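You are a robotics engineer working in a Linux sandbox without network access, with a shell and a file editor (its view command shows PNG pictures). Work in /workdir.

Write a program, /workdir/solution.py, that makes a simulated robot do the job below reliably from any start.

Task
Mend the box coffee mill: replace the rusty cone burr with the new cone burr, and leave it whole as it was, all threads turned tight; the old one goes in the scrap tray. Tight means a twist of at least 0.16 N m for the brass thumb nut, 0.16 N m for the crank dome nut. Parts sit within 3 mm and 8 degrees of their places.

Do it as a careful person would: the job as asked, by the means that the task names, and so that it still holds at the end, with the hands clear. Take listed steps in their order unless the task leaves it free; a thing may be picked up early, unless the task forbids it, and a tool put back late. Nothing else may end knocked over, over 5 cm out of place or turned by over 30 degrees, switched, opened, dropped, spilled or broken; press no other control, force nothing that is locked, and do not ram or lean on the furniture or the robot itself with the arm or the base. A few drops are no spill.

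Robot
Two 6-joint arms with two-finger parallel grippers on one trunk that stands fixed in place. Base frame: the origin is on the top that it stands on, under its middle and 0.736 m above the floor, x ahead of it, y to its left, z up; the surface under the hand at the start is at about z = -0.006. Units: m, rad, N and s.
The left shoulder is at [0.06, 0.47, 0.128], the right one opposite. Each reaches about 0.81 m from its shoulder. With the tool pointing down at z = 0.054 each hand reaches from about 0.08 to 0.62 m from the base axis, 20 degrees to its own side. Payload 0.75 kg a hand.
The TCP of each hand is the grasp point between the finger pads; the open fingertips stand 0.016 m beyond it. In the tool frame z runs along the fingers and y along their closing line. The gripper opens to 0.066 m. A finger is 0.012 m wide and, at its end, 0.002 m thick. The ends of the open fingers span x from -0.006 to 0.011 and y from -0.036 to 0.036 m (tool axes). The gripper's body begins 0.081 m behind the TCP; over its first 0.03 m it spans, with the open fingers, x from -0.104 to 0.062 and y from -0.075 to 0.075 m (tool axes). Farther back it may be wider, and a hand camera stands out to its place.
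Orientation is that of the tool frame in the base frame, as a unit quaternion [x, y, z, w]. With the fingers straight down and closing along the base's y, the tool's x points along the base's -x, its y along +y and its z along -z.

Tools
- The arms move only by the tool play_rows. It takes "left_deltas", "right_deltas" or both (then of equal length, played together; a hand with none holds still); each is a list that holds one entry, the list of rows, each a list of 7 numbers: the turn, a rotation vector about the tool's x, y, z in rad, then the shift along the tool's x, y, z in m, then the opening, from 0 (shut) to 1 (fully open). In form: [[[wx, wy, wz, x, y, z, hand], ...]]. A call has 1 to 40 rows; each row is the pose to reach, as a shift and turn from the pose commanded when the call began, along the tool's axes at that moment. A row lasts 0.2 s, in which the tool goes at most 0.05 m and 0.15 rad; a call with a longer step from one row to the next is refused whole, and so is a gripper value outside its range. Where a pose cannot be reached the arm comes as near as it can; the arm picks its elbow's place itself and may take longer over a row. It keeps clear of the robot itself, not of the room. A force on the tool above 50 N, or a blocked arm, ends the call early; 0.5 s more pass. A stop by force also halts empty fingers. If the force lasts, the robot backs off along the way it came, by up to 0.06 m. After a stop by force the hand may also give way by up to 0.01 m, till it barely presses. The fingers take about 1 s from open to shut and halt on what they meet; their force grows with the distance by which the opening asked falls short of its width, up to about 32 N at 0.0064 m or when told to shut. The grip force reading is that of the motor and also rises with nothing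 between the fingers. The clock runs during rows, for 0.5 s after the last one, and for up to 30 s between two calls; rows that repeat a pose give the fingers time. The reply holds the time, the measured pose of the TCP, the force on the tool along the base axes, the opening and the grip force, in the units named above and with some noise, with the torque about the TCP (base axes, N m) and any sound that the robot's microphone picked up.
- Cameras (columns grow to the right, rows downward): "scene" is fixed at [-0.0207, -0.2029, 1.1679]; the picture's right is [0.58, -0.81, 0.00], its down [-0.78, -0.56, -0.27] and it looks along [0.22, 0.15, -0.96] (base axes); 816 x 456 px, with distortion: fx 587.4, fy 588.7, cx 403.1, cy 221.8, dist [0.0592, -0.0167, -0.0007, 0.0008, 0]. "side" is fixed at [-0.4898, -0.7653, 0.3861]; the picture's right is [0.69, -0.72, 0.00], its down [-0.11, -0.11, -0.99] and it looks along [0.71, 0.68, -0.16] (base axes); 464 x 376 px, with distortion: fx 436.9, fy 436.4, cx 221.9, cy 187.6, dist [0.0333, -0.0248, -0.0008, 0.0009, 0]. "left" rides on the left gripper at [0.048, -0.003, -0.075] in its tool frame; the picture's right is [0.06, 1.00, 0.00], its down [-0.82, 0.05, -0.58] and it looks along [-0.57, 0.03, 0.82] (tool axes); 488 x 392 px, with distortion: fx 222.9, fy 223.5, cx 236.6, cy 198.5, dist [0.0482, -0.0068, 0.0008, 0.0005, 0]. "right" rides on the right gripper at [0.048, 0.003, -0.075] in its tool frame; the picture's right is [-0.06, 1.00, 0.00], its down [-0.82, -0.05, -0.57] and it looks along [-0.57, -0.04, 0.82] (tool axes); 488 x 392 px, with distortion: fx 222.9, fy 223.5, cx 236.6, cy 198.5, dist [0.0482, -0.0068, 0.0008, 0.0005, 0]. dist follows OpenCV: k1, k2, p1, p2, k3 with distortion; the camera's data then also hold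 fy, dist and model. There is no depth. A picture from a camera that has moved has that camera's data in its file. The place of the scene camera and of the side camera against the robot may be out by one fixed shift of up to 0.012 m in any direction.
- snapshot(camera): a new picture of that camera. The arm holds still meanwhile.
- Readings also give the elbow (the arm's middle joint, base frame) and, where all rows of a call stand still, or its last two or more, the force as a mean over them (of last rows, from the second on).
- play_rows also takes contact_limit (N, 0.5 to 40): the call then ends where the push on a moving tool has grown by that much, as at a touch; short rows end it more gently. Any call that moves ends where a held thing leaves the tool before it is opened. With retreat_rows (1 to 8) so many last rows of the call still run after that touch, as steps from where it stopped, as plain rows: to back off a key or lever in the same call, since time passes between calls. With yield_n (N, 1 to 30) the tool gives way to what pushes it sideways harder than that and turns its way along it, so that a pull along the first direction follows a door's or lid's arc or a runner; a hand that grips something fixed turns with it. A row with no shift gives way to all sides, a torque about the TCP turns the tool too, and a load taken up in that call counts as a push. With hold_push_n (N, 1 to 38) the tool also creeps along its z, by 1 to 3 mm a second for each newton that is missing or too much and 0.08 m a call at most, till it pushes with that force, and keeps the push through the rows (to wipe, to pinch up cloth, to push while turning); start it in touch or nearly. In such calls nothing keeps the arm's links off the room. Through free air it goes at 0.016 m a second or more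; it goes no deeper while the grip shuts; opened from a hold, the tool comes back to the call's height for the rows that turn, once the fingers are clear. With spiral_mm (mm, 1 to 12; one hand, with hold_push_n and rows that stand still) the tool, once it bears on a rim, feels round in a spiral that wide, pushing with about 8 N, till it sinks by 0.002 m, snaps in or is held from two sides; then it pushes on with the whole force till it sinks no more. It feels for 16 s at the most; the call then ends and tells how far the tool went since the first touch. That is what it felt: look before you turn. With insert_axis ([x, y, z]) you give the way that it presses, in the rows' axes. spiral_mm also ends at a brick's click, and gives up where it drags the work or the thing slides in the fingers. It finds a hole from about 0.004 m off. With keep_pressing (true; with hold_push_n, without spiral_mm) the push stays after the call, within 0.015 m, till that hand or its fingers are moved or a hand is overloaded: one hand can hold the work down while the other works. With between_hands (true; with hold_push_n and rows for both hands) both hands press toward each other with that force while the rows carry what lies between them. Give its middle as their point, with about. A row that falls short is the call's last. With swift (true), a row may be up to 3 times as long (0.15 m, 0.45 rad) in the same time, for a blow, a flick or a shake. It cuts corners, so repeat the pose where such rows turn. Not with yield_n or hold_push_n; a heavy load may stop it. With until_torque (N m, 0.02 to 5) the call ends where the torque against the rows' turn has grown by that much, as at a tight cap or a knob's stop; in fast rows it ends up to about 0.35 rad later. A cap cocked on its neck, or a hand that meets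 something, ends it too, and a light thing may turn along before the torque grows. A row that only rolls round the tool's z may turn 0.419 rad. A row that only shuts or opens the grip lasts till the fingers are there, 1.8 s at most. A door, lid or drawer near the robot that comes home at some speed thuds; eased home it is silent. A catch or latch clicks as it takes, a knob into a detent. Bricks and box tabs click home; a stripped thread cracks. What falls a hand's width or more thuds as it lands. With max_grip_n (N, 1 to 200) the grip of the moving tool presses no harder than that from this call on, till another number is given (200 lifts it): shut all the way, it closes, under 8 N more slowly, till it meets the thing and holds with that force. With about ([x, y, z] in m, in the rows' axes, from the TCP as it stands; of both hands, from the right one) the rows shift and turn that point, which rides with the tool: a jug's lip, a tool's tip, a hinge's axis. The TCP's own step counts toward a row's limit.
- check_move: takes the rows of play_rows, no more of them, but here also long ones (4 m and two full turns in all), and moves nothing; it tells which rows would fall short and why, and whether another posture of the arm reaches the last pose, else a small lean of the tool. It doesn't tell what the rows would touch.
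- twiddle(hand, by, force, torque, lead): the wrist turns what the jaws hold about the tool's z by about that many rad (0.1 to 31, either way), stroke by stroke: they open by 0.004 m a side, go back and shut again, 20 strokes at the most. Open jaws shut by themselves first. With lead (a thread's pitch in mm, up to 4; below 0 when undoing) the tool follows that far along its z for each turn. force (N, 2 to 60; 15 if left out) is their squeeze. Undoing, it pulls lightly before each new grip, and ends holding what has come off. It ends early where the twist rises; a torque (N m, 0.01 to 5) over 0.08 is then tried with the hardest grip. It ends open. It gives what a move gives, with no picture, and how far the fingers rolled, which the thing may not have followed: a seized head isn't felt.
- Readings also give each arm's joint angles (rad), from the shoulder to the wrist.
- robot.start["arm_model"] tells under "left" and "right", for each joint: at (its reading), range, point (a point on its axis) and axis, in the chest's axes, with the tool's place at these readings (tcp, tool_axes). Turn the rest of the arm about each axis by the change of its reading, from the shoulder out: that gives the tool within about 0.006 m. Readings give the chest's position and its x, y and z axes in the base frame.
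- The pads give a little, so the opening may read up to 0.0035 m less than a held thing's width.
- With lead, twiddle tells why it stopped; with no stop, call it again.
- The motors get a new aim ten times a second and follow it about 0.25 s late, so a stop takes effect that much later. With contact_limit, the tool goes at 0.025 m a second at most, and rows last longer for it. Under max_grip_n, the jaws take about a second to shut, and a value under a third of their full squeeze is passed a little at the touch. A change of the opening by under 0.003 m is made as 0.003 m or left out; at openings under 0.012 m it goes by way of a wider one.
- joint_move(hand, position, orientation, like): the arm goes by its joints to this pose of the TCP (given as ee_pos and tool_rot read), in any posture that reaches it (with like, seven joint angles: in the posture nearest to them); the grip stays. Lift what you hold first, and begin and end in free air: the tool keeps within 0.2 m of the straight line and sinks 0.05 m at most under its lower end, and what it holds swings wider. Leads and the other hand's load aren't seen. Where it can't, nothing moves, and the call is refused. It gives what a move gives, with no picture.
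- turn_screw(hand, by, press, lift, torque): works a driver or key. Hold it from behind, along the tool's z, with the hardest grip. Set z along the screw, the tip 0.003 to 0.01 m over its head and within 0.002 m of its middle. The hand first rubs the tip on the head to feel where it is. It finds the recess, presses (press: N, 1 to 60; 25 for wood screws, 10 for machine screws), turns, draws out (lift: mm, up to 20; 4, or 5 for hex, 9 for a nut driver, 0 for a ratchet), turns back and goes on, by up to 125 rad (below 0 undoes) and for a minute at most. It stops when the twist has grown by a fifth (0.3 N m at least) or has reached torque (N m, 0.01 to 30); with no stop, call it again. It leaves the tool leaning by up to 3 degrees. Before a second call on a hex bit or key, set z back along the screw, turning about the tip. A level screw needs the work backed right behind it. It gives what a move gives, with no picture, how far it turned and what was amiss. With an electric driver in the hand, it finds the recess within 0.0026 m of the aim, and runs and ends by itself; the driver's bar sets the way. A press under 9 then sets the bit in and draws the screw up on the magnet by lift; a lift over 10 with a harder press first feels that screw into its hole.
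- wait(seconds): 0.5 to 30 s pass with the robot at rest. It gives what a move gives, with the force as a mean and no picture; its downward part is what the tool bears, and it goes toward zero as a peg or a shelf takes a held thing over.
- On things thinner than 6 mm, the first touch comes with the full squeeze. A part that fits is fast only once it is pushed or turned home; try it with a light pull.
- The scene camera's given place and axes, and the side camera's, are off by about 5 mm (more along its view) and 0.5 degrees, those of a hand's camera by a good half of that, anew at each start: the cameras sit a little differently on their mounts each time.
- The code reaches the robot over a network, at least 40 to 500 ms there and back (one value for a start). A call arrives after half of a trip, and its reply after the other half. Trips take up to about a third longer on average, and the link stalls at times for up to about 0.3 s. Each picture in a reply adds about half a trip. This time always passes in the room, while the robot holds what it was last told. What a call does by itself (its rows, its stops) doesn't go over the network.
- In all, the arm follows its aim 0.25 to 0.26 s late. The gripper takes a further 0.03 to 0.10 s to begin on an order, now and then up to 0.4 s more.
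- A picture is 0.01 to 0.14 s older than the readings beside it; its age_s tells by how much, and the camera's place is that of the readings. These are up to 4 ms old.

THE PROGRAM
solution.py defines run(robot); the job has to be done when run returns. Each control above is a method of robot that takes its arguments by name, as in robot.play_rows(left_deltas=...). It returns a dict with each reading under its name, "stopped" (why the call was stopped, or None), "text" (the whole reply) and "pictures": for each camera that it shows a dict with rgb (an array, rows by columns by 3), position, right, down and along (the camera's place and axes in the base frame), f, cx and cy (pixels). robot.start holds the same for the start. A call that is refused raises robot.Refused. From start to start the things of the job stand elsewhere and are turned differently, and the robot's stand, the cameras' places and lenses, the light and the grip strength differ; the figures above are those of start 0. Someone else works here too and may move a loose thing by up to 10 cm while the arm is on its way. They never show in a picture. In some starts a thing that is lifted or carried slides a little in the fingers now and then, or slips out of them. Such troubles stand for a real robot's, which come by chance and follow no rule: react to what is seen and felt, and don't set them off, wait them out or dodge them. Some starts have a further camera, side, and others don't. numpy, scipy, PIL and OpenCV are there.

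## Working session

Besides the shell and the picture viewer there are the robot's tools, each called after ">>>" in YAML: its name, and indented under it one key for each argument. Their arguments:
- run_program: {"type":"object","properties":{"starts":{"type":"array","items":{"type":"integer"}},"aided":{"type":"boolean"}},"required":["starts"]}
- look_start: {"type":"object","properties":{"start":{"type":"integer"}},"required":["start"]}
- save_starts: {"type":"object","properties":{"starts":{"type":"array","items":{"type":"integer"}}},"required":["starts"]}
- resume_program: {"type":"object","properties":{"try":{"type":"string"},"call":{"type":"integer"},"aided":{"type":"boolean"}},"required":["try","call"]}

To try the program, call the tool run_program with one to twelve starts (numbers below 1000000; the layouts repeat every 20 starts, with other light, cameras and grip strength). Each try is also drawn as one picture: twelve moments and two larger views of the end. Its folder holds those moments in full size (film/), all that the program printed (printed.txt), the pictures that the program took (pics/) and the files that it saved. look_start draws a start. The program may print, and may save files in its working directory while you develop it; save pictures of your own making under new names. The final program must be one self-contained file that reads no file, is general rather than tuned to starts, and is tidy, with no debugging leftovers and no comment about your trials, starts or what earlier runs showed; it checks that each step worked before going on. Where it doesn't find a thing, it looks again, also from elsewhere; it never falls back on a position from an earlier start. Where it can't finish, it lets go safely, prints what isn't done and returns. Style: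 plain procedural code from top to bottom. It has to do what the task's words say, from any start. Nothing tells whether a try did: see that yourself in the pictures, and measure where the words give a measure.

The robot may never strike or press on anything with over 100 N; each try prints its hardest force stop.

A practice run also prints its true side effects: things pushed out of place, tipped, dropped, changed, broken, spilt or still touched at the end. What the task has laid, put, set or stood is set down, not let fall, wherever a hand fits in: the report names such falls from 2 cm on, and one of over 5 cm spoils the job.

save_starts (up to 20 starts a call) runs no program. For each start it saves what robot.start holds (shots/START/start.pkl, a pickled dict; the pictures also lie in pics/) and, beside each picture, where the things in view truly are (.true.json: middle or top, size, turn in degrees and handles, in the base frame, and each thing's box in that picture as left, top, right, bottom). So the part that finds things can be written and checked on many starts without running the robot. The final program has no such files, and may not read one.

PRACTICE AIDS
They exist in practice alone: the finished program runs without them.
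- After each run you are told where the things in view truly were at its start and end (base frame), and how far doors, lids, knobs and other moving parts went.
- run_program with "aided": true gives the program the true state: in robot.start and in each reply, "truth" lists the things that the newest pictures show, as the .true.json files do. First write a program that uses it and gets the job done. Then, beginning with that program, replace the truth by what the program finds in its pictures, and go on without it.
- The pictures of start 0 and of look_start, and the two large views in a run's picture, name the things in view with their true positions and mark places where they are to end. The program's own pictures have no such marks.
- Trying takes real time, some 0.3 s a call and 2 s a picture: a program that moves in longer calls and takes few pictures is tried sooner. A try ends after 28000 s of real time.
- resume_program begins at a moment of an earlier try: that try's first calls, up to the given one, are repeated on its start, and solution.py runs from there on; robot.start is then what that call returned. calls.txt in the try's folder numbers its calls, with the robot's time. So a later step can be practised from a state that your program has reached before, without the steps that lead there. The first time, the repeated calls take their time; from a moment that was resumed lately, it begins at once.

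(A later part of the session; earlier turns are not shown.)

```bash
cd /workdir && cat src/30_fit.py src/40_state.py
```

```text
# ---------------------------------------------------------------- fitting outlines to a picture

def to_pixels(pic, xy):
    k1, k2, p1, p2, k3 = pic.get("dist", np.zeros(5))
    x, y = xy[..., 0], xy[..., 1]
    r2 = np.minimum(x * x + y * y, 3.0)
    gain = 1 + r2 * (k1 + r2 * (k2 + r2 * k3))
    u = x * gain + 2 * p1 * x * y + p2 * (r2 + 2 * x * x)
    v = y * gain + 2 * p2 * x * y + p1 * (r2 + 2 * y * y)
    return np.stack([pic["f"] * u + pic["cx"], pic.get("fy", pic["f"]) * v + pic["cy"]], -1)


def project(pic, points):
    """Pixels of points given in the camera's frame."""
    return to_pixels(pic, points[..., :2] / np.maximum(points[..., 2:], 1e-3))


def placed(shape, T, scale):
    """Each solid of a shape with its maps to and from the frame that T is given in."""
    maps = [T @ np.diag([scale * MM] * 3 + [1]) @ solid["frame"] for solid in shape]
    return [(solid, out, np.linalg.inv(out)) for solid, out in zip(shape, maps)]


def hit_lathe(profile, eye, rays):
    (r0, z0), (r1, z1) = profile[:-1].T, profile[1:].T
    flat = z1 == z0
    flare = np.where(flat, 0, (r1 - r0) / (z1 - z0))
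    r_eye, dz = r0 + flare * (eye[2] - z0), rays[:, 2:]
    a = (rays[:, :2] ** 2).sum(1)[:, None] - (flare * dz) ** 2
    b = (rays[:, :2] @ eye[:2])[:, None] - r_eye * flare * dz
    root = np.sqrt(b * b - a * (eye[:2] @ eye[:2] - r_eye ** 2))
    t = (z0 - eye[2]) / dz
    r = np.hypot(eye[0] + t * rays[:, :1], eye[1] + t * rays[:, 1:2])
    depth = np.where(flat & ((r - r0) * (r - r1) <= 0) & (t > 0), t, np.inf)
    for t in ((-b - root) / a, (-b + root) / a):
        z = eye[2] + t * dz
        depth = np.minimum(depth, np.where(~flat & ((z - z0) * (z - z1) <= 0) & (t > 0), t, np.inf))
    return depth.min(1)


def hit_block(solid, eye, rays, depth):
    rounding = solid["rounding"]
    if not rounding:
        return depth
    for _ in range(12):
        at = eye + depth[:, None] * rays
        core = np.clip(at, solid["low"] + rounding, solid["high"] - rounding)
        gap = np.linalg.norm(at - core, axis=1) - rounding
        depth = depth + gap / np.linalg.norm(rays, axis=1)
    return np.where(gap < 0.1, depth, np.inf)


def cast(solids, xy):
    """Depth and stuff of what each of the camera's rays meets first."""
    view = np.c_[xy, np.ones(len(xy))]
    depth, stuff = np.full(len(xy), 9.0), np.full(len(xy), ROOM)
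    with np.errstate(all="ignore"):
        for solid, _, back in solids:
            eye, rays = back[:3, 3], view @ back[:3, :3].T
            a, b = (solid["low"] - eye) / rays, (solid["high"] - eye) / rays
            enter, leave = np.minimum(a, b).max(1), np.maximum(a, b).min(1)
            some = np.flatnonzero((enter < leave) & (leave > 0) & (enter < depth))
            if not len(some):
                continue
            if "profile" in solid:
                t = hit_lathe(solid["profile"], eye, rays[some])
            else:
                t = hit_block(solid, eye, rays[some], enter[some])
            nearer = t < depth[some]
            depth[some[nearer]], stuff[some[nearer]] = t[nearer], solid["stuff"]
    return depth, stuff


def along_line(a, b, step):
    """Rows of (point, tangent) along a straight edge."""
    length = np.linalg.norm(b - a)
    count = int(length / step + 0.5)
    share = (np.arange(count) + 0.5) / max(count, 1)
    return np.c_[a + np.outer(share, b - a), np.tile((b - a) / length, (count, 1))]


def lathe_outline(profile, eye, step):
    rows = []
    for r, z in profile[profile[:, 0] > 0]:
        angle = np.linspace(0, 2 * np.pi, int(2 * np.pi * r / step) + 3, endpoint=False)
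        c, s = np.cos(angle), np.sin(angle)
        rows.append(np.c_[r * c, r * s, z + 0 * c, -s, c, 0 * c])
    for (r0, z0), (r1, z1) in zip(profile[:-1], profile[1:]):
        if z1 > z0:
            graze = (r0 + (r1 - r0) / (z1 - z0) * (eye[2] - z0)) / max(np.hypot(*eye[:2]), 1e-6)
            for side in (1, -1) if abs(graze) < 1 else ():
                angle = np.arctan2(eye[1], eye[0]) + side * np.arccos(graze)
                c, s = np.cos(angle), np.sin(angle)
                rows.append(along_line(np.array([r0 * c, r0 * s, z0]), np.array([r1 * c, r1 * s, z1]), step))
    return np.vstack(rows)


def block_outline(solid, eye, step):
    rows, rounding = [np.zeros((0, 6))], solid["rounding"]
    ends = np.array([solid["low"] + rounding, solid["high"] - rounding])
    for i, j, k in ((0, 1, 2), (1, 2, 0), (2, 0, 1)):
        for side_j, side_k in ((0, 0), (0, 1), (1, 0), (1, 1)):
            edge = ends.copy()
            edge[:, j], edge[:, k] = ends[side_j, j], ends[side_k, k]
            if rounding:
                sight = eye - edge[0]
                normal = np.array([-sight[k], sight[j]]) / np.hypot(sight[j], sight[k])
                normal *= np.sign(normal[0] * (side_j - 0.5))
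                if normal[1] * (side_k - 0.5) <= 0:
                    continue
                edge[:, [j, k]] += rounding * normal
            rows.append(along_line(edge[0], edge[1], step))
    return np.vstack(rows)


def visible_edges(pic, solids, others):
    """Points on the edges that should show, their normals in the picture and the stuff on either side."""
    points, tangents = [], []
    for solid, out, back in solids:
        eye = back[:3, 3]
        step = pic["spacing"] * np.linalg.norm(eye - (solid["low"] + solid["high"]) / 2) / pic["f"]
        rows = lathe_outline(solid["profile"], eye, step) if "profile" in solid else block_outline(solid, eye, step)
        points.append(apply(out, rows[:, :3]))
        tangents.append(rows[:, 3:] @ out[:3, :3].T)
    points, tangents = np.vstack(points), np.vstack(tangents)
    uv = np.round(project(pic, points)).astype(int)
    shown = (points[:, 2] > 0.02) & (uv > 2).all(1) & (uv < np.array(pic["hidden"].shape[::-1]) - 3).all(1)
    shown[shown] = pic["hidden"][uv[shown, 1], uv[shown, 0]] == 0
    points, normals = points[shown], normals_in_picture(points[shown], tangents[shown])
    beside = points[:, :2] / points[:, 2:] + np.array([-2.2, -0.4, 0.4, 2.2])[:, None, None] * normals / pic["f"]
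    depth, stuff = (x.reshape(4, -1) for x in cast(solids + others, beside.reshape(-1, 2)))
    behind = depth[1:3] / points[:, 2] - 1
    shown = (behind.max(0) > -0.008) & (np.abs(behind).min(0) < 0.048)
    shown &= (stuff[0] == stuff[1]) & (stuff[2] == stuff[3])
    weight = np.where(stuff[1] != stuff[2], 1.0, np.where(np.abs(behind[0] - behind[1]) > 0.03, 0.5, 0.35))
    return dict(points=points[shown], normals=normals[shown], sides=stuff[1:3, shown], weight=weight[shown])


def normals_in_picture(points, tangents):
    run = tangents[:, :2] - points[:, :2] / points[:, 2:] * tangents[:, 2:]
    return np.c_[run[:, 1], -run[:, 0]] / (np.linalg.norm(run, axis=1)[:, None] + 1e-12)


def tones(rgb):
    total = np.maximum(rgb.sum(-1), 0) + 24
    return np.stack([(rgb[..., 0] - rgb[..., 1]) / total, (rgb[..., 1] - rgb[..., 2]) / total, np.log(total)], -1)


def likeness(tone, stuff):
    """How well tones (0 to 1) suit a stuff."""
    misfit = (((tone - TONES[stuff, 0]) / TONES[stuff, 1]) ** 2).sum(-1)
    return np.exp(-0.5 * np.maximum(misfit - 3, 0))


def probe(pic, edges, reach):
    """Offsets (pixels) and strengths of the steps in colour across each edge, in half-pixel columns."""
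    points, normals, (minus, plus) = edges["points"], edges["normals"], edges["sides"][:, :, None]
    offsets = np.arange(-2 * reach - 4, 2 * reach + 5) * 0.5
    colour = 0
    for aside in (-1.2, 1.2, 0):
        shift = offsets[None, :, None] * normals[:, None] + aside * (normals[:, ::-1] * (-1, 1))[:, None]
        uv = to_pixels(pic, (points[:, :2] / points[:, 2:])[:, None] + shift / pic["f"]).astype(np.float32)
        colour = colour + cv2.remap(pic["soft"], uv, None, cv2.INTER_CUBIC, borderMode=cv2.BORDER_REPLICATE) / 3
    free = cv2.remap(pic["hidden"], uv, None, cv2.INTER_NEAREST, borderValue=1)[:, 4:-4] == 0
    tone = tones(colour)
    suits = free * likeness(tone[:, :-8], minus) * likeness(tone[:, 8:], plus)
    change = TONES[plus, 0] - TONES[minus, 0]
    way = change / (TONES[plus, 1] ** 2 + TONES[minus, 1] ** 2)
    due, got = (way * change).sum(2), (way * (tone[:, 8:] - tone[:, :-8])).sum(2)
    suits *= np.where(due > 1, np.clip(got / (0.4 * due + 1e-9), 0, 1), 1)
    steepness = np.linalg.norm(colour[:, 5:-3] - colour[:, 3:-5], axis=2)
    a, b, c = steepness[:, :-2], steepness[:, 1:-1], steepness[:, 2:]
    peak = (b > a) & (b >= c)
    above_grain = np.maximum(b - 1.5, 0)
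    return (offsets[5:-5] + peak * 0.25 * (a - c) / np.minimum(a - 2 * b + c, -1e-6),
            peak * suits[:, 1:-1] * above_grain / (above_grain + 4))


def search(strength, weight, slopes, spread, prior, so_far, blur):
    """A coarse random search for the small twist that puts most edges on steps in colour."""
    rng = np.random.default_rng(0)
    some = rng.permutation(len(slopes))[:350]
    strength, weight, slopes = strength[some].astype(np.float32), weight[some], slopes[some]
    best = np.zeros((1, 6))
    while True:
        table = cv2.GaussianBlur(strength, (int(blur * 6) * 2 + 1, 1), 2 * blur) * 5 * blur
        table = np.minimum(table, 0.8) * weight[:, None] / weight.sum()
        table[:, [0, -1]] = 0
        tries = np.repeat(best, 1500 // len(best), 0)
        tries = np.vstack([best, tries + rng.multivariate_normal(np.zeros(6), spread, len(tries))])
        columns = np.clip(np.round(2 * tries @ slopes.T).astype(int) + table.shape[1] // 2, 0, table.shape[1] - 1)
        merit = table[np.arange(len(table)), columns].sum(1)
        merit -= 0.003 * ((tries + so_far) @ prior * (tries + so_far)).sum(1)
        best = tries[np.argsort(-merit)[:30]]
        if blur <= 1.2:
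            return best[0]
        spread, blur = 0.5 * np.cov(best.T) + 0.03 * spread, max(0.6 * blur, 1.2)


def fit(pic, edges_at, guess, spread):
    """Fits a body's pose in the camera's frame. Gives the twist from the guess, its
    information matrix and the share of the outline that was found."""
    prior, T, reach = np.linalg.inv(spread), guess, None
    for turn in range(4):
        edges = edges_at(T)
        points, normals, weight = edges["points"], edges["normals"], edges["weight"]
        if weight.sum() < 8:
            return np.zeros(6), np.zeros((6, 6)), 0.0
        pull = np.c_[normals, -(normals * points[:, :2]).sum(1) / points[:, 2]] * pic["f"] / points[:, 2:] @ T[:3, :3]
        slopes = np.c_[np.cross(apply(inv(T), points), pull), pull]
        last = reach == 4
        if reach is None:
            reach = int(np.clip(3 * np.percentile(np.sqrt((slopes @ spread * slopes).sum(1)), 90), 4, 60))
        else:
            reach = max(4, reach // 4)
        offsets, strength = probe(pic, edges, reach)
        so_far, step = twist(inv(guess) @ T), np.zeros(6)
        if reach > 4:
            step = search(strength, weight, slopes, spread * 0.06 ** turn, prior, so_far, reach / 5)
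        for slack in (2, 1.5, 1, 0.8, 0.7, 0.7):
            misses = offsets - (slopes @ step)[:, None]
            chosen = np.arange(len(points)), (strength * np.exp(-0.5 * (misses / (1.5 * slack)) ** 2)).argmax(1)
            found = weight * strength[chosen] * np.exp(-0.5 * (misses[chosen] / slack) ** 2)
            info = slopes.T @ (slopes * found[:, None])
            step = step + np.linalg.solve(info + prior, slopes.T @ (found * misses[chosen]) - prior @ (so_far + step))
        T = T @ untwist(step)
        if last:
            break
    pic.setdefault("marks", []).append((apply(T @ inv(T @ inv(untwist(step))), points), found / weight))  #DEV
    return twist(inv(guess) @ T), info, found.sum() / weight.sum()


# ---------------------------------------------------------------- the arms' geometry

STRAIGHTEST_ELBOW = 0.5


def make_arm(start, hand):
    model, chest = start["arm_model"][hand], np.round(start["chest position"], 3)
    used = [i for i, axis in enumerate(model["axis"]) if np.linalg.norm(axis) > 0.5]
    arm = SimpleNamespace(used=used, opening=1.0, strain=np.zeros(6), holds=None)
    arm.zero, arm.range = np.array(model["at"])[used], np.array(model["range"])[used]
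    arm.points, arm.axes = np.array(model["point"])[used] + chest, np.array(model["axis"])[used]
    arm.axes /= np.linalg.norm(arm.axes, axis=1)[:, None]
    arm.home = from_axes(model["tool_axes"], model["tcp"] + chest)
    arm.q, arm.width = arm.zero.copy(), start[hand + "_gripper_width"]
    arm.wrist = apply(inv(arm.home), arm.points[4])
    stretched = forward(arm, np.array([0, 0, STRAIGHTEST_ELBOW, 0, 0, 0]))[2]
    arm.span = np.linalg.norm(stretched[4] - stretched[1])
    return arm


def forward(arm, q):
    """The tool's pose, its Jacobian (tool axes) and the joints' places."""
    T, axes, points = np.eye(4), [], []
    for axis, point, angle in zip(arm.axes, arm.points, q - arm.zero):
        axes.append(T[:3, :3] @ axis)
        points.append(apply(T, point))
        joint = pose(turn=axis * angle)
        joint[:3, 3] = point - joint[:3, :3] @ point
        T = T @ joint
    T, axes, points = T @ arm.home, np.array(axes), np.array(points)
    return T, np.c_[axes @ T[:3, :3], np.cross(axes, T[:3, 3] - points) @ T[:3, :3]].T, points


def inverse(arm, T, q):
    """Joint angles near q for a tool pose, and whether the arm can take them."""
    for _ in range(20):
        now, slopes, _ = forward(arm, q)
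        miss = twist(inv(now) @ T)
        if np.abs(miss).max() < 1e-5:
            break
        step = np.linalg.solve(slopes.T @ slopes + 1e-6 * np.eye(6), slopes.T @ miss)
        q = q + step * min(1, 0.5 / np.abs(step).max())
    inside = (q > arm.range[:, 0] + (0.1, 0.05, 0.25, 0.1, 0.05, 0.1)) & (q < arm.range[:, 1] - (0.1, 0.05, 0.1, 0.1, 0.02, 0.1))
    return q, np.abs(miss).max() < 1e-4 and inside.all()


def camera_pose(pic):
    return from_axes([pic["right"], pic["down"], pic["along"]], pic["position"])


# ---------------------------------------------------------------- what is known, and how well

def make_world(robot):
    """Every frame has a parent, a pose in that parent and six rows of the covariance."""
    w = SimpleNamespace(robot=robot, parent={}, local={}, seated=set(SEATS) - {"new burr"},
                        shapes=dict(SHAPES), scale=1.0, tried=[])
    w.arms = {hand: make_arm(robot.start, hand) for hand in HANDS}
    w.errors = {hand + kind: np.zeros(6) for hand in HANDS for kind in (" joints", " slack")}
    names = ["scale", "table", "scene camera", "left camera", "right camera", *SHAPES, *w.errors]
    w.rows = {name: slice(6 * i, 6 * i + 6) for i, name in enumerate(names)}
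    w.cov = np.zeros((6 * len(names),) * 2)
    loosen(w, "scale", [0.04, 0, 0, 0, 0, 0])
    attach(w, "table", None, pose((0, 0, -0.004)), doubt(0, 0, 0, 5))
    for part in w.seated:
        w.parent[part], w.local[part] = "mill", SEATS[part]
    attach(w, "scene camera", None, camera_pose(robot.start["pictures"]["scene"]), doubt(0.5, 0.5, 7, 10))
    for hand, arm in w.arms.items():
        loosen(w, hand + " joints", np.array([1.5, 0.7, 0.7, 3, 2, 3]) * DEG)
        seen_from = camera_pose(robot.start["pictures"][hand])
        arm.mount = inv(arm.home) @ seen_from
        attach(w, hand + " camera", hand, seen_from, doubt(0.3, 0.3, 3, 3))
    return w


def imagined(w):
    """A copy to try a guess on."""
    return SimpleNamespace(**dict(vars(w), parent=dict(w.parent), local=dict(w.local), seated=set(w.seated),
                                  errors=dict(w.errors), cov=w.cov.copy()))


def doubt(tilt, yaw, across, height):
    """Standard deviations of a pose, from degrees and millimetres."""
    return np.array([tilt * DEG, tilt * DEG, yaw * DEG, across * MM, across * MM, height * MM])


def loosen(w, name, sigmas):
    w.cov[w.rows[name], w.rows[name]] += np.diag(np.square(sigmas))


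def forget(w, name):
    w.cov[w.rows[name], :] = w.cov[:, w.rows[name]] = 0


def attach(w, name, parent, T, sigmas):
    """From now on the frame rides with the parent; T is its pose in the base frame."""
    local = inv(where(w, parent)) @ T
    if parent == "mill":
        local[:3, 3] /= w.scale
    w.parent[name], w.local[name] = parent, local
    w.seated.discard(name)
    forget(w, name)
    loosen(w, name, sigmas)


def true_joints(w, hand):
    return w.arms[hand].q + w.errors[hand + " joints"] + w.errors[hand + " slack"]


def sized(w, T):
    return pose(T[:3, 3] * (w.scale - 1)) @ T


def where(w, name):
    """The best guess of a frame's true pose in the base frame."""
    if name is None:
        return np.eye(4)
    if name in HANDS:
        return forward(w.arms[name], true_joints(w, name))[0]
    parent = w.parent[name]
    return where(w, parent) @ (sized(w, w.local[name]) if parent == "mill" else w.local[name])


def seat_of(w, part):
    return where(w, "mill") @ sized(w, SEATS[part])


def located(w):
    """The things whose places are known."""
    return [name for name in SHAPES if w.parent.get(name) in (*HANDS, *w.parent)]


def sensitivity(w, name, camera):
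    """How the pose of a frame, seen from a camera, changes with each row of the state."""
    slopes, back = np.zeros((6, len(w.cov))), inv(where(w, name))
    for frame, sign in ((name, 1), (camera, -1)):
        while frame is not None:
            carry = sign * adjoint(back @ where(w, frame))
            if frame in HANDS:
                carry = carry @ forward(w.arms[frame], true_joints(w, frame))[1]
                slopes[:, w.rows[frame + " joints"]] += carry
                slopes[:, w.rows[frame + " slack"]] += carry
                break
            slopes[:, w.rows[frame]] += carry
            frame = w.parent[frame]
    if name not in HANDS:
        origin = where(w, "mill" if w.parent[name] == "mill" else name)[:3, 3]
        slopes[3:, w.rows["scale"].start] = back[:3, :3] @ (where(w, camera)[:3, 3] - origin)
    return slopes


def learn(w, slopes, spread, step, info):
    """The Kalman update for one fitted pose."""
    gain = w.cov @ slopes.T
    change = gain @ np.linalg.solve(spread, step)
    w.cov -= gain @ info @ np.linalg.inv(np.eye(6) + spread @ info) @ gain.T
    w.cov = (w.cov + w.cov.T) / 2
    w.scale *= 1 + change[w.rows["scale"].start]
    for name in w.local:
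        w.local[name] = w.local[name] @ untwist(change[w.rows[name]])
    for name in w.errors:
        w.errors[name] = w.errors[name] + change[w.rows[name]]


# ---------------------------------------------------------------- looking

def finger_outlines(w, hand):
    return [(FINGER + (0, w.arms[hand].width / 2, 0)) * (1, side, 1) for side in (-1, 1)]


def hand_balls(tool, opening):
    """Balls (centre, radius) that stand for the gripper."""
    centres = HAND_BALLS[:, :3] + np.outer(HAND_BALLS[:, 4], (0, opening / 2, 0))
    return np.c_[apply(tool, centres), HAND_BALLS[:, 3]]


def prepare(w, camera, pic):
    pic = dict(pic, camera=camera + " camera", hidden=np.zeros(pic["rgb"].shape[:2], np.uint8))
    pic["soft"] = cv2.GaussianBlur(pic["rgb"].astype(np.float32), (0, 0), 0.7)
    pic["spacing"] = 3.0 if camera in HANDS else 1.5
    if camera in HANDS:
        arm = w.arms[camera]
        arm.q = inverse(arm, camera_pose(pic) @ inv(arm.mount), arm.q)[0]
        for outline in finger_outlines(w, camera):
            uv = project(pic, apply(inv(w.local[pic["camera"]]), outline))
            uv = np.vstack([uv, (uv[-1, 0], 2000), (uv[0, 0], 2000)])
            cv2.fillPoly(pic["hidden"], [np.round(uv).astype(np.int32)], 1)
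        pic["hidden"] = cv2.dilate(pic["hidden"], np.ones((7, 7), np.uint8))
    else:
        for hand, arm in w.arms.items():
            tool, _, joints = forward(arm, true_joints(w, hand))
            balls = np.vstack([np.c_[np.linspace(a, b, 9), [0.06] * 9] for a, b in zip(joints, joints[1:])]
                              + [hand_balls(tool, arm.width) + (0, 0, 0, 0.012)])
            centres = apply(inv(where(w, pic["camera"])), balls[:, :3])
            for (u, v), radius in zip(project(pic, centres), pic["f"] * balls[:, 3] / centres[:, 2]):
                cv2.circle(pic["hidden"], (int(u), int(v)), int(radius), 1, -1)
    return pic


def snapshot(w, camera):
    return prepare(w, camera, w.robot.snapshot(camera=camera)["pictures"][camera])


def match(w, pic, name):
    """Fits one body (the mill with all that is seated on it) without believing it yet."""
    to_camera = inv(where(w, pic["camera"]))
    group = [name] + (sorted(w.seated) if name == "mill" else [])
    members = [(w.shapes[part], inv(where(w, name)) @ where(w, part)) for part in group]
    others = [solid for part in located(w) if part not in group
              for solid in placed(w.shapes[part], to_camera @ where(w, part), w.scale)]

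    def edges_at(T):
        return visible_edges(pic, [s for shape, at in members for s in placed(shape, T @ at, w.scale)], others)

    slopes = sensitivity(w, name, pic["camera"])
    spread = slopes @ w.cov @ slopes.T + np.diag(doubt(0.15, 0.1, 0.15, 0.25) ** 2)
    step, info, share = fit(pic, edges_at, to_camera @ where(w, name), spread)
    return SimpleNamespace(update=(slopes, spread, step, info), share=share)


def track(w, pic, name, creep, jump, least=0.3):
    """Measures a body that has most likely stayed within creep, but may have jumped."""
    fits = []
    for sigmas in (creep, jump):
        guess = imagined(w)
        loosen(guess, name, sigmas)
        fits.append(match(guess, pic, name))
    jumped = fits[1].share > fits[0].share + 0.08
    found = fits[int(jumped)]
    if found.share >= least:
        loosen(w, name, jump if jumped else creep)
        learn(w, *found.update)
    _tracked(w, pic, name, fits, jumped, found.share >= least)  #DEV
    return found.share >= least


def calibrate_camera(w, hand):
    """Finds how the hand's camera sits from the outlines of its fingers."""
    pic = snapshot(w, hand)
    pic["hidden"][:] = 0
    rows = []
    for side, outline in zip((1, -1), finger_outlines(w, hand)):
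        for i in (2, 4, 5):
            rows.append(along_line(outline[i], outline[i + 1], 1.2 * MM)[1:-1] * (1, 1, 1, side, side, side))
    rows = np.vstack(rows)

    def edges_at(T):
        points = apply(T, rows[:, :3])
        return dict(points=points, normals=normals_in_picture(points, rows[:, 3:] @ T[:3, :3].T),
                    sides=np.repeat([[IRON], [ROOM]], len(rows), 1), weight=np.ones(len(rows)))

    slopes = sensitivity(w, hand, pic["camera"])
    spread = slopes @ w.cov @ slopes.T + np.diag(doubt(0.1, 0.1, 0.15, 0.15) ** 2)
    step, info, share = fit(pic, edges_at, inv(w.local[pic["camera"]]), spread)
    if share > 0.4:
        learn(w, slopes, spread, step, info)
    return share > 0.4
```

```bash
cd /workdir && cat src/50_move.py src/60_find.py
```

```text
# ---------------------------------------------------------------- moving

JOINT_SLACK = np.array([0.06, 0.06, 0.08, 0.15, 0.2, 0.15]) * DEG
REST = {"left": pointing_down((0.24, 0.44, 0.32), 0), "right": pointing_down((0.24, -0.44, 0.32), 0)}


def take_readings(w, reply):
    for hand, arm in w.arms.items():
        T = pose(reply[hand + "_ee_pos"], Rotation.from_quat(reply[hand + "_tool_rot"]).as_rotvec())
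        q = inverse(arm, T, np.array(reply[hand + "_joint angles"])[arm.used])[0]
        kept = np.exp(-np.abs(q - arm.q).max() / 0.3)
        rows = w.rows[hand + " slack"]
        w.errors[hand + " slack"] *= kept
        w.cov[rows, :] *= kept
        w.cov[:, rows] *= kept
        loosen(w, hand + " slack", JOINT_SLACK * np.sqrt(1 - kept ** 2))
        arm.q, arm.width = q, reply[hand + "_gripper_width"]


def dead_band(arm, q):
    """How far each joint's command has to lead before it overcomes the friction."""
    reach = np.hypot(*(forward(arm, q)[0][:2, 3] - arm.points[0, :2]))
    return np.array([2.5, 26 * reach, 6.5, 3, 3.5, 2.5]) * 1e-3


def commanded(arm, q, strain):
    """The pose to command for the joints to rest at q; strain is each joint's lead, in dead bands."""
    return forward(arm, q + dead_band(arm, q) * (strain - (0, 1, 1.4, 0, 0, 0)))[0]


def felt_strain(arm, force):
    """The shoulder's and the elbow's strain, from the force that their motors' torque shows at the wrist."""
    T, slopes, _ = forward(arm, arm.q)
    force = T[:3, :3].T @ force
    torque = -slopes.T @ np.r_[np.cross(arm.wrist, force), force]
    return (0.007 * torque / dead_band(arm, arm.q))[1:3] + (0.35, 0.1)


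def send(w, hand, rows, **options):
    """Plays rows; tells whether a stop that was asked for ended them."""
    arm = w.arms[hand]
    aim = forward(arm, arm.q)[0] @ untwist(rows[-1][:6])
    reply = w.robot.play_rows(**{hand + "_deltas": [np.array(rows).tolist()]}, **options)
    take_readings(w, reply)
    arm.twist = -where(w, hand)[:3, 2] @ reply[hand + "_ft_torque"]
    felt = felt_strain(arm, reply[hand + "_ft_force"])
    margin = np.array([1, 2]) * (0 if reply["stopped"] or "hold_push_n" in options else 0.6 if arm.holds else 0.25)
    arm.strain[1:3] = np.clip(arm.strain[1:3], felt - margin, felt + margin)
    miss = twist(inv(aim) @ forward(arm, arm.q)[0])
    if "out of reach" in reply["text"] and np.linalg.norm(miss * (0.1, 0.1, 0.1, 1, 1, 1)) > 0.02:
        raise Trouble(f"the {hand} arm cannot get there")
    if arm.holds and arm.width < 0.4 * GRIPS[arm.holds].width:
        part, arm.holds = arm.holds, None
        raise Trouble(f"the {part} has slipped out of the fingers")
    if reply["stopped"] and not {"until_torque", "spiral_mm"} & set(options):
        raise Trouble(reply["stopped"])
    return bool(reply["stopped"])


def play(w, hand, joints, **options):
    """Takes the arm through true joint angles, allowing for its errors and friction."""
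    arm, before, strain = w.arms[hand], true_joints(w, hand), np.zeros(6)
    error, aims = before - arm.q, [commanded(arm, arm.q, arm.strain)]
    for q in joints:
        strain, before = np.clip(strain + (q - before) / 0.004, -1, 1), q
        aims += between(aims[-1], commanded(arm, q - error, strain), 0.048, 0.14)
    for first in range(0, len(aims) - 1, 40):
        arm.strain = strain.copy()
        send(w, hand, [[*twist(inv(aims[first]) @ T), arm.opening] for T in aims[first + 1:first + 41]], **options)


def between(a, b, step=0.028, turn=0.1):
    """Poses along the straight way from a to b, without a."""
    spin, shift = twist(inv(a) @ b)[:3], b[:3, 3] - a[:3, 3]
    count = int(max(np.linalg.norm(shift) / step, np.linalg.norm(spin) / turn)) + 1
    return [pose(shift * i / count) @ a @ pose(turn=spin * i / count) for i in range(1, count + 1)]


def posture(arm, T, q=None):
    """Joint angles for a pose, and how far the fingers had to lean outward to get there."""
    out = T[:2, 3] - arm.points[0, :2]
    bearing = np.arctan2(out[1], out[0])
    if q is None:
        sense = arm.axes[0, 2]
        q = np.array([sense * bearing, 0.2, 1.3, 0, 1.6, sense * wrap(bearing - heading_of(T))])
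    tips = pose(apply(T, (0, 0, TIP)))
    for lean in np.array([0, 1, 2, 3, 4, 6, 8, 11, 14, 18, 22, 28, 35, 45]) * DEG:
        leant = tips @ pose(turn=lean * np.array([np.sin(bearing), -np.cos(bearing), 0])) @ inv(tips) @ T
        if np.linalg.norm(apply(leant, arm.wrist) - arm.points[1]) < arm.span:
            break
    q, possible = inverse(arm, leant, q)
    return q, lean if possible else np.inf


def joints_along(arm, q, poses):
    joints = [q]
    for T in poses:
        joints.append(posture(arm, T, joints[-1])[0])
    return joints[1:]


def move(w, hand, T, step=0.028, turn=0.1, **options):
    play(w, hand, joints_along(w.arms[hand], true_joints(w, hand), between(where(w, hand), T, step, turn)), **options)


def travel(w, hand, T):
    """Rises above the mill, swings over with the arm drawn in, and comes down to T."""
    other = HANDS[hand == "left"]
    if T is not REST[hand] and np.linalg.norm(where(w, other)[:2, 3] - REST[other][:2, 3]) > 0.08:
        travel(w, other, REST[other])
    arm, now = w.arms[hand], where(w, hand)
    hang = now[2, 3] - where(w, arm.holds)[2, 3] if arm.holds else TIP
    height = (0.205 if w.parent.get("crank", "mill") == "mill" else 0.19) * w.scale + 0.015 + hang
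    up = [true_joints(w, hand)]
    up += joints_along(arm, up[0], between(now, raised(now, max(height - now[2, 3], 0))))
    down = [posture(arm, T)[0]]
    down += joints_along(arm, down[0], between(T, raised(T, max(height - T[2, 3], 0))))
    change = down[-1] - up[-1]
    distance = np.linalg.norm(T[:2, 3] - now[:2, 3])
    share = np.linspace(0, 1, int(max(distance / 0.02, abs(change[5]) / 0.08)) + 2)[1:-1, None]
    across = up[-1] + change * (1 - np.cos(np.pi * share)) / 2
    drawn_in = (posture(arm, REST[hand])[0] - across) * (0, 1, 1, 1, 1, 0)
    play(w, hand, up[1:] + list(across + min(distance, 0.4) * np.sin(np.pi * share) * drawn_in) + down[::-1])


def nudge(w, hand, T, point, level=1.5 * MM, rows=1, **options):
    """Brings a point (tool axes) to where it would be with the tool at T, if possible by the wrist alone."""
    q = true_joints(w, hand)
    now, slopes, _ = forward(w.arms[hand], q)
    carry = adjoint(pose(-apply(now, point)) @ now)
    slopes, miss = carry @ slopes, carry @ twist(inv(now) @ T)
    joints, aims = ([3, 4, 5], [2, 3, 4]) if abs(miss[5]) < level else ([1, 3, 4, 5], [2, 3, 4, 5])
    step = np.zeros(6)
    step[joints] = np.linalg.solve(slopes[np.ix_(aims, joints)], miss[aims])
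    if np.hypot(*(miss - slopes @ step)[:2]) > 1.2 * DEG or np.abs(step).max() > 0.05:
        step = posture(w.arms[hand], T, q)[0] - q
    play(w, hand, [q + step] * rows, **options)


def in_place(w, hand, steps, **options):
    """Rolls the wrist and works the fingers, by (angle, opening) pairs, while the rest of the arm
    stands still. A positive angle is clockwise seen from above."""
    arm, eased, rows = w.arms[hand], np.eye(4), []
    if abs(arm.strain[1]) > 0.7 and (arm.opening > 0 or options):
        eased = inv(commanded(arm, arm.q, arm.strain)) @ commanded(arm, arm.q, np.zeros(6))
        arm.strain, rows = np.zeros(6), [[*twist(eased), arm.opening]]
    rows += [[*twist(eased @ pose(turn=(0, 0, angle))), width / FULL_OPENING] for angle, width in steps]
    arm.opening = rows[-1][6]
    return send(w, hand, rows, **options)


def grip(w, hand, width):
    in_place(w, hand, [(0, width)] * 2)
    return w.arms[hand].width


# ---------------------------------------------------------------- finding things on the table

CELL = 2 * MM
GRID = np.stack(np.meshgrid(np.arange(-0.16, 0.68, CELL), np.arange(-0.7, 0.8, CELL), indexing="ij"), -1)

# The round patch that gives a thing away from above: stuff, radius, place (mm), and the turns to try (degrees).
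PATCHES = {
    "mill": (WOOD, 80, (0, 0, 70), range(0, 360, 15)),
    "tray": (BLUE, 48, (0, 0, 15), range(0, 180, 20)),
    "rusty burr": (RUST, 15, (0, 0, 18), [0]),
    "new burr": (MIRROR, 15, (0, 0, 0), [0]),
    "ring burr": (MIRROR, 26, (0, 0, 0), [0]),
    "hopper": (RED, 39, (0, 0, 55), range(0, 180, 20)),
    "near thumb nut": (BRASS, 13, (0, 0, 12), [0]),
    "far thumb nut": (BRASS, 13, (0, 0, 12), [0]),
    "crank": (BEECH, 13, (90, 0, 28), range(0, 360, 15)),
    "dome nut": (MIRROR, 13, (0, 0, 0), [0]),
}


def cell_of(points):
    index = np.round((np.asarray(points)[..., :2] - GRID[0, 0]) / CELL).astype(int)
    return tuple(np.moveaxis(np.clip(index, 0, np.array(GRID.shape[:2]) - 1), -1, 0))


def blurred(cells, radius):
    return cv2.GaussianBlur(cells.astype(np.float32), (0, 0), radius / CELL)


def distance_to(cells):
    return cv2.distanceTransform((~cells).astype(np.uint8), cv2.DIST_L2, 5) * CELL


def from_above(w, pic, height):
    """The tones of a picture laid out on a level above the table, and the cells that it shows."""
    level = np.full(GRID.shape[:2], where(w, "table")[2, 3] + height)
    points = apply(inv(where(w, pic["camera"])), np.dstack([GRID, level]))
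    uv = project(pic, points).astype(np.float32)
    hidden = cv2.remap(pic["hidden"], uv, None, cv2.INTER_NEAREST, borderValue=1)
    colour = cv2.remap(pic["soft"], uv, None, cv2.INTER_LINEAR, borderMode=cv2.BORDER_REPLICATE)
    return tones(colour), (hidden == 0) & (points[..., 2] > 0.03)


def bare_table(w, pic):
    """The cells where a picture shows nothing but the table (smooth regions of its tone), and that tone."""
    tone, shown = from_above(w, pic, 0)
    steepness = np.linalg.norm(np.gradient(blurred(tone * (3, 3, 1), 2.5 * MM), axis=(0, 1)), axis=(0, 3))
    eye = where(w, pic["camera"])[:2, 3] if w.parent[pic["camera"]] else (0.15, 0)
    near = shown & (np.linalg.norm(GRID - eye, axis=2) < 0.3)
    smooth = shown & (steepness < 0.01 + 2 * np.percentile(steepness[near], 30))
    usual = np.median(tone[near & smooth & (likeness(tone, ROOM) > 0.5)], axis=0)
    count, labels, stats, _ = cv2.connectedComponentsWithStats((distance_to(~smooth) > 5 * MM).astype(np.uint8))
    regions = [i for i in range(1, count) if stats[i, cv2.CC_STAT_AREA] > 2000
               and (np.abs(np.median(tone[labels == i], axis=0) - usual) < (0.025, 0.025, 0.45)).all()]
    return distance_to(np.isin(labels, regions)) < 7 * MM, usual


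def bulky(bare):
    """The cells under large things, which are taken to be tall too."""
    return distance_to(distance_to(bare) > 0.062) < 0.064


def likely_places(w, pic, name, region):
    """Where a picture shows lone patches of a thing's stuff and size, with their merits, the best first."""
    stuff, radius, place, _ = PATCHES[name]
    tone, shown = from_above(w, pic, place[2] * MM)
    bare, usual = bare_table(w, pic)

    def around(cells, distance):
        shifts = np.round(distance * MM / CELL * np.exp(1j * np.arange(0, 360, 15) * DEG))
        return np.mean([np.roll(cells, (int(s.real), int(s.imag)), (0, 1)) for s in shifts], axis=0)

    if stuff == MIRROR:
        grey = (np.abs(tone - usual * (0.6, 0.6, 1)) < (0.06, 0.06, 0.6)).all(2)
        merit = blurred(grey & shown & ~bare, 0.7 * radius * MM) ** 2 * around(bare, radius + 16)
    else:
        suits = np.maximum(likeness(tone, stuff), likeness(tone, RED) * (name == "mill"))
        merit = blurred(suits * shown * ~bare, 0.6 * radius * MM)
        merit *= (1 - 0.8 * around(merit, 1.9 * radius)) * (blurred(bare, 0.08) > 0.1)
    merit *= region
    places, least = [], max(0.15, 0.5 * merit.max())
    while len(places) < 4 and merit.max() > least:
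        best = np.unravel_index(merit.argmax(), merit.shape)
        places.append((merit[best], GRID[best]))
        merit[np.linalg.norm(GRID - GRID[best], axis=2) < 2 * radius * MM] = 0
    return places


def stand(w, name, T, sigmas):
    """Notes that a thing stands upright on the table, under the pose T."""
    attach(w, name, "table", upright((*T[:2, 3], where(w, "table")[2, 3]), yaw_of(T)), sigmas)


def sightings(w, pic, name, region):
    """Upright poses in which a picture may show a thing, with their merits, the best first."""
    _, _, place, turns = PATCHES[name]
    found = []
    for merit, spot in likely_places(w, pic, name, region):
        fits = []
        for turn in turns:
            guess = imagined(w)
            stand(guess, name, upright((*spot, 0), turn * DEG) @ pose(-np.array(place) * MM),
                  doubt(0, 6, 6, 0) if len(turns) > 1 else doubt(0, 0, 3, 0))
            seen = match(guess, pic, name)
            learn(guess, *seen.update)
            fits.append((merit * seen.share, where(guess, name)))
        found.append(max(fits, key=lambda pair: pair[0]))
    return sorted(found, key=lambda pair: -pair[0])
```

```bash
cd /workdir && cat src/70_plan.py src/90_run.py
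```

```text
# ---------------------------------------------------------------- choosing hands, grips and places

NUTS = ("dome nut", "near thumb nut", "far thumb nut")
PUT_BACK_UNTURNED = ("ring burr", "hopper", "crank")
STROKE = 1.6  # rad that the wrist rolls in one stroke on a nut
MAST = np.array([(0.013 - 0.32 * z, 0, z, 0.04) for z in np.arange(0, 0.6, 0.02)] + [(0, 0, 0.06, 0.055)])
CLUTTER_HEIGHT = 0.08

# In millimetres: where the fingertips go, the opening on the way there, the width
# that they close on, and how far above its seat the part is clear of the mill.
GRIPS = {part: SimpleNamespace(tips=np.array(tips) * MM, opening=opening * MM, width=width * MM, clear=clear * MM)
         for part, tips, opening, width, clear in [
    ("dome nut", (0, 0, 5), 36, 23.5, 10.2),
    ("crank", (0, 0, 2.5), 34, 21.3, 22.2),
    ("near thumb nut", (0, 0, 5.5), 34, 23.5, 11.7),
    ("far thumb nut", (0, 0, 5.5), 34, 23.5, 11.7),
    ("hopper", (-33.7, 0, 52.5), 20, 4, 96),
    ("ring burr", (0, 0, 9), 66, 50, 92.2),
    ("rusty burr", (0, 0, 21), 40, 21.3, 92.2),
    ("new burr", (0, 0, 21), 40, 21.3, 92.2)]}


def ways_to_grip(w, part):
    """Tool poses in the part's frame."""
    sides = {"hopper": [(-90, 13), (90, -13)], "crank": [(0, 0), (180, 0)]}.get(part, [(0, 0)])
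    return [pointing_down(GRIPS[part].tips * w.scale, heading * DEG, ahead * DEG, aside * DEG) @ pose((-1.5 * MM, 0, -TIP))
            for heading, aside in sides for ahead in ([0] if part in (*NUTS, "crank") else [0, 10, -10, 20])]


def turns_round(count):
    return [upright((0, 0, 0), 2 * np.pi * i / count) for i in range(count)]


def symmetries(part):
    return turns_round({"hopper": 2, "crank": 1}.get(part, 24))


def map_table(w, pic):
    """Notes how far each cell is from anything at all, from unknown things, and from tall unknown things."""
    bare, _ = bare_table(w, pic)
    to_camera = inv(where(w, pic["camera"]))
    known = [solid for name in located(w)
             for solid in placed(w.shapes[name], to_camera @ where(w, name), w.scale)]
    rays = apply(to_camera @ where(w, "table"), np.c_[GRID[~bare], np.zeros((~bare).sum())])
    covered = np.zeros_like(bare)
    covered[~bare] = cast(known, rays[:, :2] / rays[:, 2:])[1] != ROOM
    unknown = ~bare & (distance_to(covered) > 0.022)
    tall = bulky(~unknown)
    w.room, w.to_unknown, w.to_tall = distance_to(~bare), distance_to(unknown), distance_to(tall) - distance_to(~tall)


def clearance(w, balls, part):
    """How far balls stay from the camera's mast and from all things but one part."""
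    centres, cells = balls[..., :3], cell_of(balls)
    gap = (np.linalg.norm(centres[..., None, :] - MAST[:, :3], axis=-1) - MAST[:, 3]).min(-1)
    gap = np.minimum(gap, w.to_tall[cells] + 0.1 * centres[..., 2])
    gap = np.minimum(gap, np.hypot(w.to_unknown[cells], np.maximum(centres[..., 2] - CLUTTER_HEIGHT, 0)))
    for name in located(w):
        if name != part:
            for solid, _, back in placed(w.shapes[name], where(w, name), w.scale):
                points = apply(back, centres)
                if "profile" in solid:
                    points[..., 0], points[..., 1] = np.hypot(points[..., 0], points[..., 1]), 0
                outside = points - np.clip(points, solid["low"], solid["high"])
                gap = np.minimum(gap, np.linalg.norm(outside, axis=-1) * MM * w.scale)
    return gap - balls[..., 3]


def crowding(w, balls, part):
    return np.exp(1.5 - np.maximum(clearance(w, balls, part), -0.05) / 0.015).sum(-1)


def awkwardness(w, hand, part, at, grasp):
    """The cost of holding a part at a pose, with the lift and the twists that go with that."""
    tools, arm = [at @ grasp], w.arms[hand]
    if at[2, 3] > 0.05:
        tools.append(raised(at, GRIPS[part].clear * w.scale) @ grasp)
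        if part in (*NUTS, "new burr"):
            tools += [at @ upright((0, 0, 0), side * STROKE / 2) @ grasp for side in (-1, 1)]
    costs = []
    for T in tools:
        q, lean = posture(arm, T)
        strain = 0.5 * lean / DEG + 6 * max(0.9 - q[2], 0) + 0.1 * q[5] ** 2 + 3 * tilt_of(T @ np.diag([1, -1, -1, 1]))
        costs.append(strain + crowding(w, hand_balls(T, GRIPS[part].opening), part))
    return np.mean(costs)


def free_spots(w, hand, part, grasp):
    """A few of the roomiest poses on the table for a part that the hand holds."""
    arm, spots = w.arms[hand], GRID[::8, ::8][w.room[::8, ::8] > 0.02]
    out = spots - arm.points[0, :2]
    near = (np.abs(np.linalg.norm(out, axis=1) - 0.36) < 0.14) & (spots[:, 0] > 0.08 - 0.4 * np.abs(spots[:, 1]))
    spots, out = np.c_[spots[near], np.zeros((near.sum(), 2))], out[near]
    detour = 3 * np.linalg.norm(spots[:, :2] - where(w, "mill")[:2, 3], axis=1) + 3 * np.linalg.norm(out, axis=1)
    length, radius = {"hopper": ((-0.06, 0.06), 0.04), "crank": ((0, 0.09), 0.015),
                      "ring burr": ((0, 0), 0.028)}.get(part, ((0, 0), 0.015))
    best = []
    for turn in turns_round(12) if len(spots) else []:
        at = raised(turn, where(w, "table")[2, 3])
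        footprint = spots[:, None] + np.c_[apply(at, np.outer(np.linspace(*length, 4), (1, 0, 0))), [radius] * 4]
        room = np.minimum(w.room[cell_of(footprint)] - radius, clearance(w, footprint, part)).min(1)
        cost = np.exp(3 - room / 0.015) + crowding(w, spots[:, None] + hand_balls(at @ grasp, GRIPS[part].opening), part)
        cost += detour + 0.3 * wrap(np.arctan2(out[:, 1], out[:, 0]) - heading_of(at @ grasp)) ** 2
        best.append((cost.min(), pose(spots[cost.argmin(), :3]) @ at))
    return sorted(best, key=lambda pair: pair[0])[:3]


def best_goal(w, hand, part, grasp, place):
    """The cheapest pose, with its cost, in which to put a part on the "mill", the "tray" or the "table"."""
    if place == "table":
        goals = free_spots(w, hand, part, grasp)
    else:
        middle = seat_of(w, part) if place == "mill" else raised(where(w, "tray"), 3.5 * MM)
        goals = [(0, middle @ turn) for turn in turns_round(1 if part in PUT_BACK_UNTURNED else 24)]
    costs = [(extra + awkwardness(w, hand, part, at, grasp), at) for extra, at in goals]
    return min(costs, key=lambda pair: pair[0], default=(np.inf, None))


def choose_grip(w, part, place):
    """The hand and the grasp that suit both where a part is and where it is to go."""
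    options = []
    for hand in HANDS:
        for way in ways_to_grip(w, part):
            picks = sorted([(awkwardness(w, hand, part, where(w, part), turn @ way), turn @ way)
                            for turn in symmetries(part)], key=lambda pair: pair[0])
            for here, grasp in picks if place == "mill" and part in PUT_BACK_UNTURNED else picks[:1]:
                there = best_goal(w, hand, part, grasp, place)[0]
                options.append((here + there + 3 * w.tried.count((part, place, hand)), hand, grasp))
    cost, hand, grasp = min(options, key=lambda option: option[0])
    L("plan", part, place, hand, f"cost {cost:.1f} other {min(o[0] for o in options if o[1] != hand):.1f} heading {heading_of(where(w, part) @ grasp)/DEG:.0f} lean {180-tilt_of(grasp)/DEG:.0f}", posture(w.arms[hand], where(w, part) @ grasp))  #DEV
    if not np.isfinite(cost):
        raise Trouble(f"neither hand can take the {part} to the {place}")
    w.tried.append((part, place, hand))
    return hand, grasp


# ---------------------------------------------------------------- when a step has gone wrong

def clear_hands(w):
    """Stands on the table what is still held, and takes both hands away from the work."""
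    for hand, arm in w.arms.items():
        if arm.holds:
            if on_pin(w, arm.holds):
                lift_off(w, hand, arm.holds)
            set_down(w, hand, arm.holds, "table")
        if arm.opening == 0:
            grip(w, hand, min(arm.width + 0.014, FULL_OPENING))
        here = where(w, hand)
        if np.hypot(*here[:2, 3]) < 0.12 and here[2, 3] > 0.2:
            move(w, hand, pose(0.25 * (REST[hand] - here)[:3, 3]) @ here)
    overview(w)


def find_again(w, name):
    """Looks for a thing where it was last, and then everywhere."""
    if name in located(w):
        T = where(w, name)
        if name in SEATS and on_pin(w, name, 0.03):
            rest = seat_of(w, name) @ upright((0, 0, 0), yaw_of(inv(seat_of(w, name)) @ T))
            guesses = [("mill", raised(rest, height)) for height in (offset(w, name)[2], *RESTS.get(name, ()), 0)]
        else:
            guesses = [("table", upright((*T[:2, 3], where(w, "table")[2, 3]), yaw_of(T)))]
        pic = look_at(w, guesses[0][1][:3, 3], LOOK_FROM.get(name, 0.14))
        if guesses[0][0] == "mill":
            see(w, pic, "mill")
        for parent, guess in guesses:
            attach(w, name, parent, guess, doubt(0, about_axis(name, 3), 1 if parent == "mill" else 8, 2))
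            if see(w, pic, name, 0.4):
                return
    find(w, name)


def recover(w, part):
    clear_hands(w)
    if part:
        for name in ["mill"] + ["tray"] * (part == "rusty burr") + [part] * (part not in w.seated):
            find_again(w, name)


def attempt(w, step, part=None):
    """Tries a step several times, with a new look at things in between; tells whether it worked."""
    for turn in range(6):
        try:
            if turn:
                recover(w, part)
            step(w, part) if part else step(w)
            return True
        except (Trouble, w.robot.Refused) as trouble:
            print("Trouble:", trouble)
            L("TROUBLE", trouble, _tb.format_exc().split("in attempt")[-1].count("File") and [x.split()[-1] for x in _tb.format_exc().splitlines() if "File" in x and not x.endswith((" g", " call"))])  #DEV
    return False


def give_up(w):
    """Lowers what is still held until it bears on something, lets go and draws back."""
    for hand, arm in w.arms.items():
        try:
            if arm.holds:
                arm.holds = None
                for _ in range(4):
                    in_place(w, hand, [(0, 0)] * 30, **pushing(w, hand))
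            grip(w, hand, min(arm.width + 0.014, FULL_OPENING))
            travel(w, hand, REST[hand])
        except (Trouble, w.robot.Refused) as trouble:
            print("Trouble:", trouble)


# ---------------------------------------------------------------- the job

def pick_up(w, part, place):
    """Takes a part from the table or off the mill; gives the hand that holds it."""
    overview(w)
    hand, grasp = choose_grip(w, part, place)
    on_mill = w.parent[part] == "mill"
    reach_for(w, hand, part, grasp)
    if on_mill and part in NUTS:
        undo_nut(w, hand, part, grasp)
    take_hold(w, hand, part)
    if on_mill:
        lift_off(w, hand, part)
    return hand


def put_aside(w, part):
    if w.parent[part] == "mill":
        set_down(w, pick_up(w, part, "table"), part, "table")


def in_tray(w, part):
    return (np.abs(apply(inv(where(w, "tray")), where(w, part)[:3, 3])) < (0.045, 0.035, 0.025)).all()


def scrap(w, part):
    if not in_tray(w, part):
        set_down(w, pick_up(w, part, "tray"), part, "tray")
    if not in_tray(w, part):
        raise Trouble(f"the {part} is not in the tray")


def is_home(w, part):
    miss = offset(w, part)
    return np.hypot(*miss[:2]) < 2.5 * MM and miss[2] < 2.3 * MM


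def fit_part(w, part):
    if not is_home(w, part):
        hand = pick_up(w, part, "mill")
        slide_on(w, hand, part)
        let_go(w, hand, part, "mill")
    if not is_home(w, part):
        raise Trouble(f"the {part} does not sit in its place")


def screw_on(w, part):
    hand = pick_up(w, part, "mill")
    slide_on(w, hand, part)
    do_up_nut(w, hand, part)


STEPS = [("find the mill, the tray and the new burr", survey, None),
         *[(f"take off the {part}", put_aside, part)
           for part in ("dome nut", "crank", "near thumb nut", "far thumb nut", "hopper", "ring burr")],
         ("put the rusty burr in the scrap tray", scrap, "rusty burr"),
         *[(f"fit the {part}", screw_on if part in NUTS else fit_part, part)
           for part in ("new burr", "ring burr", "hopper", "near thumb nut", "far thumb nut", "crank", "dome nut")],
         ("take the hands away", clear_hands, None)]


def run(robot):
    w = make_world(robot)
    for number, (_, step, part) in enumerate(STEPS):
        if not attempt(w, step, part):
            give_up(w)
            print("Not done:", "; ".join(words for words, _, _ in STEPS[number:]))
            return
    print("The mill is mended.")
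```

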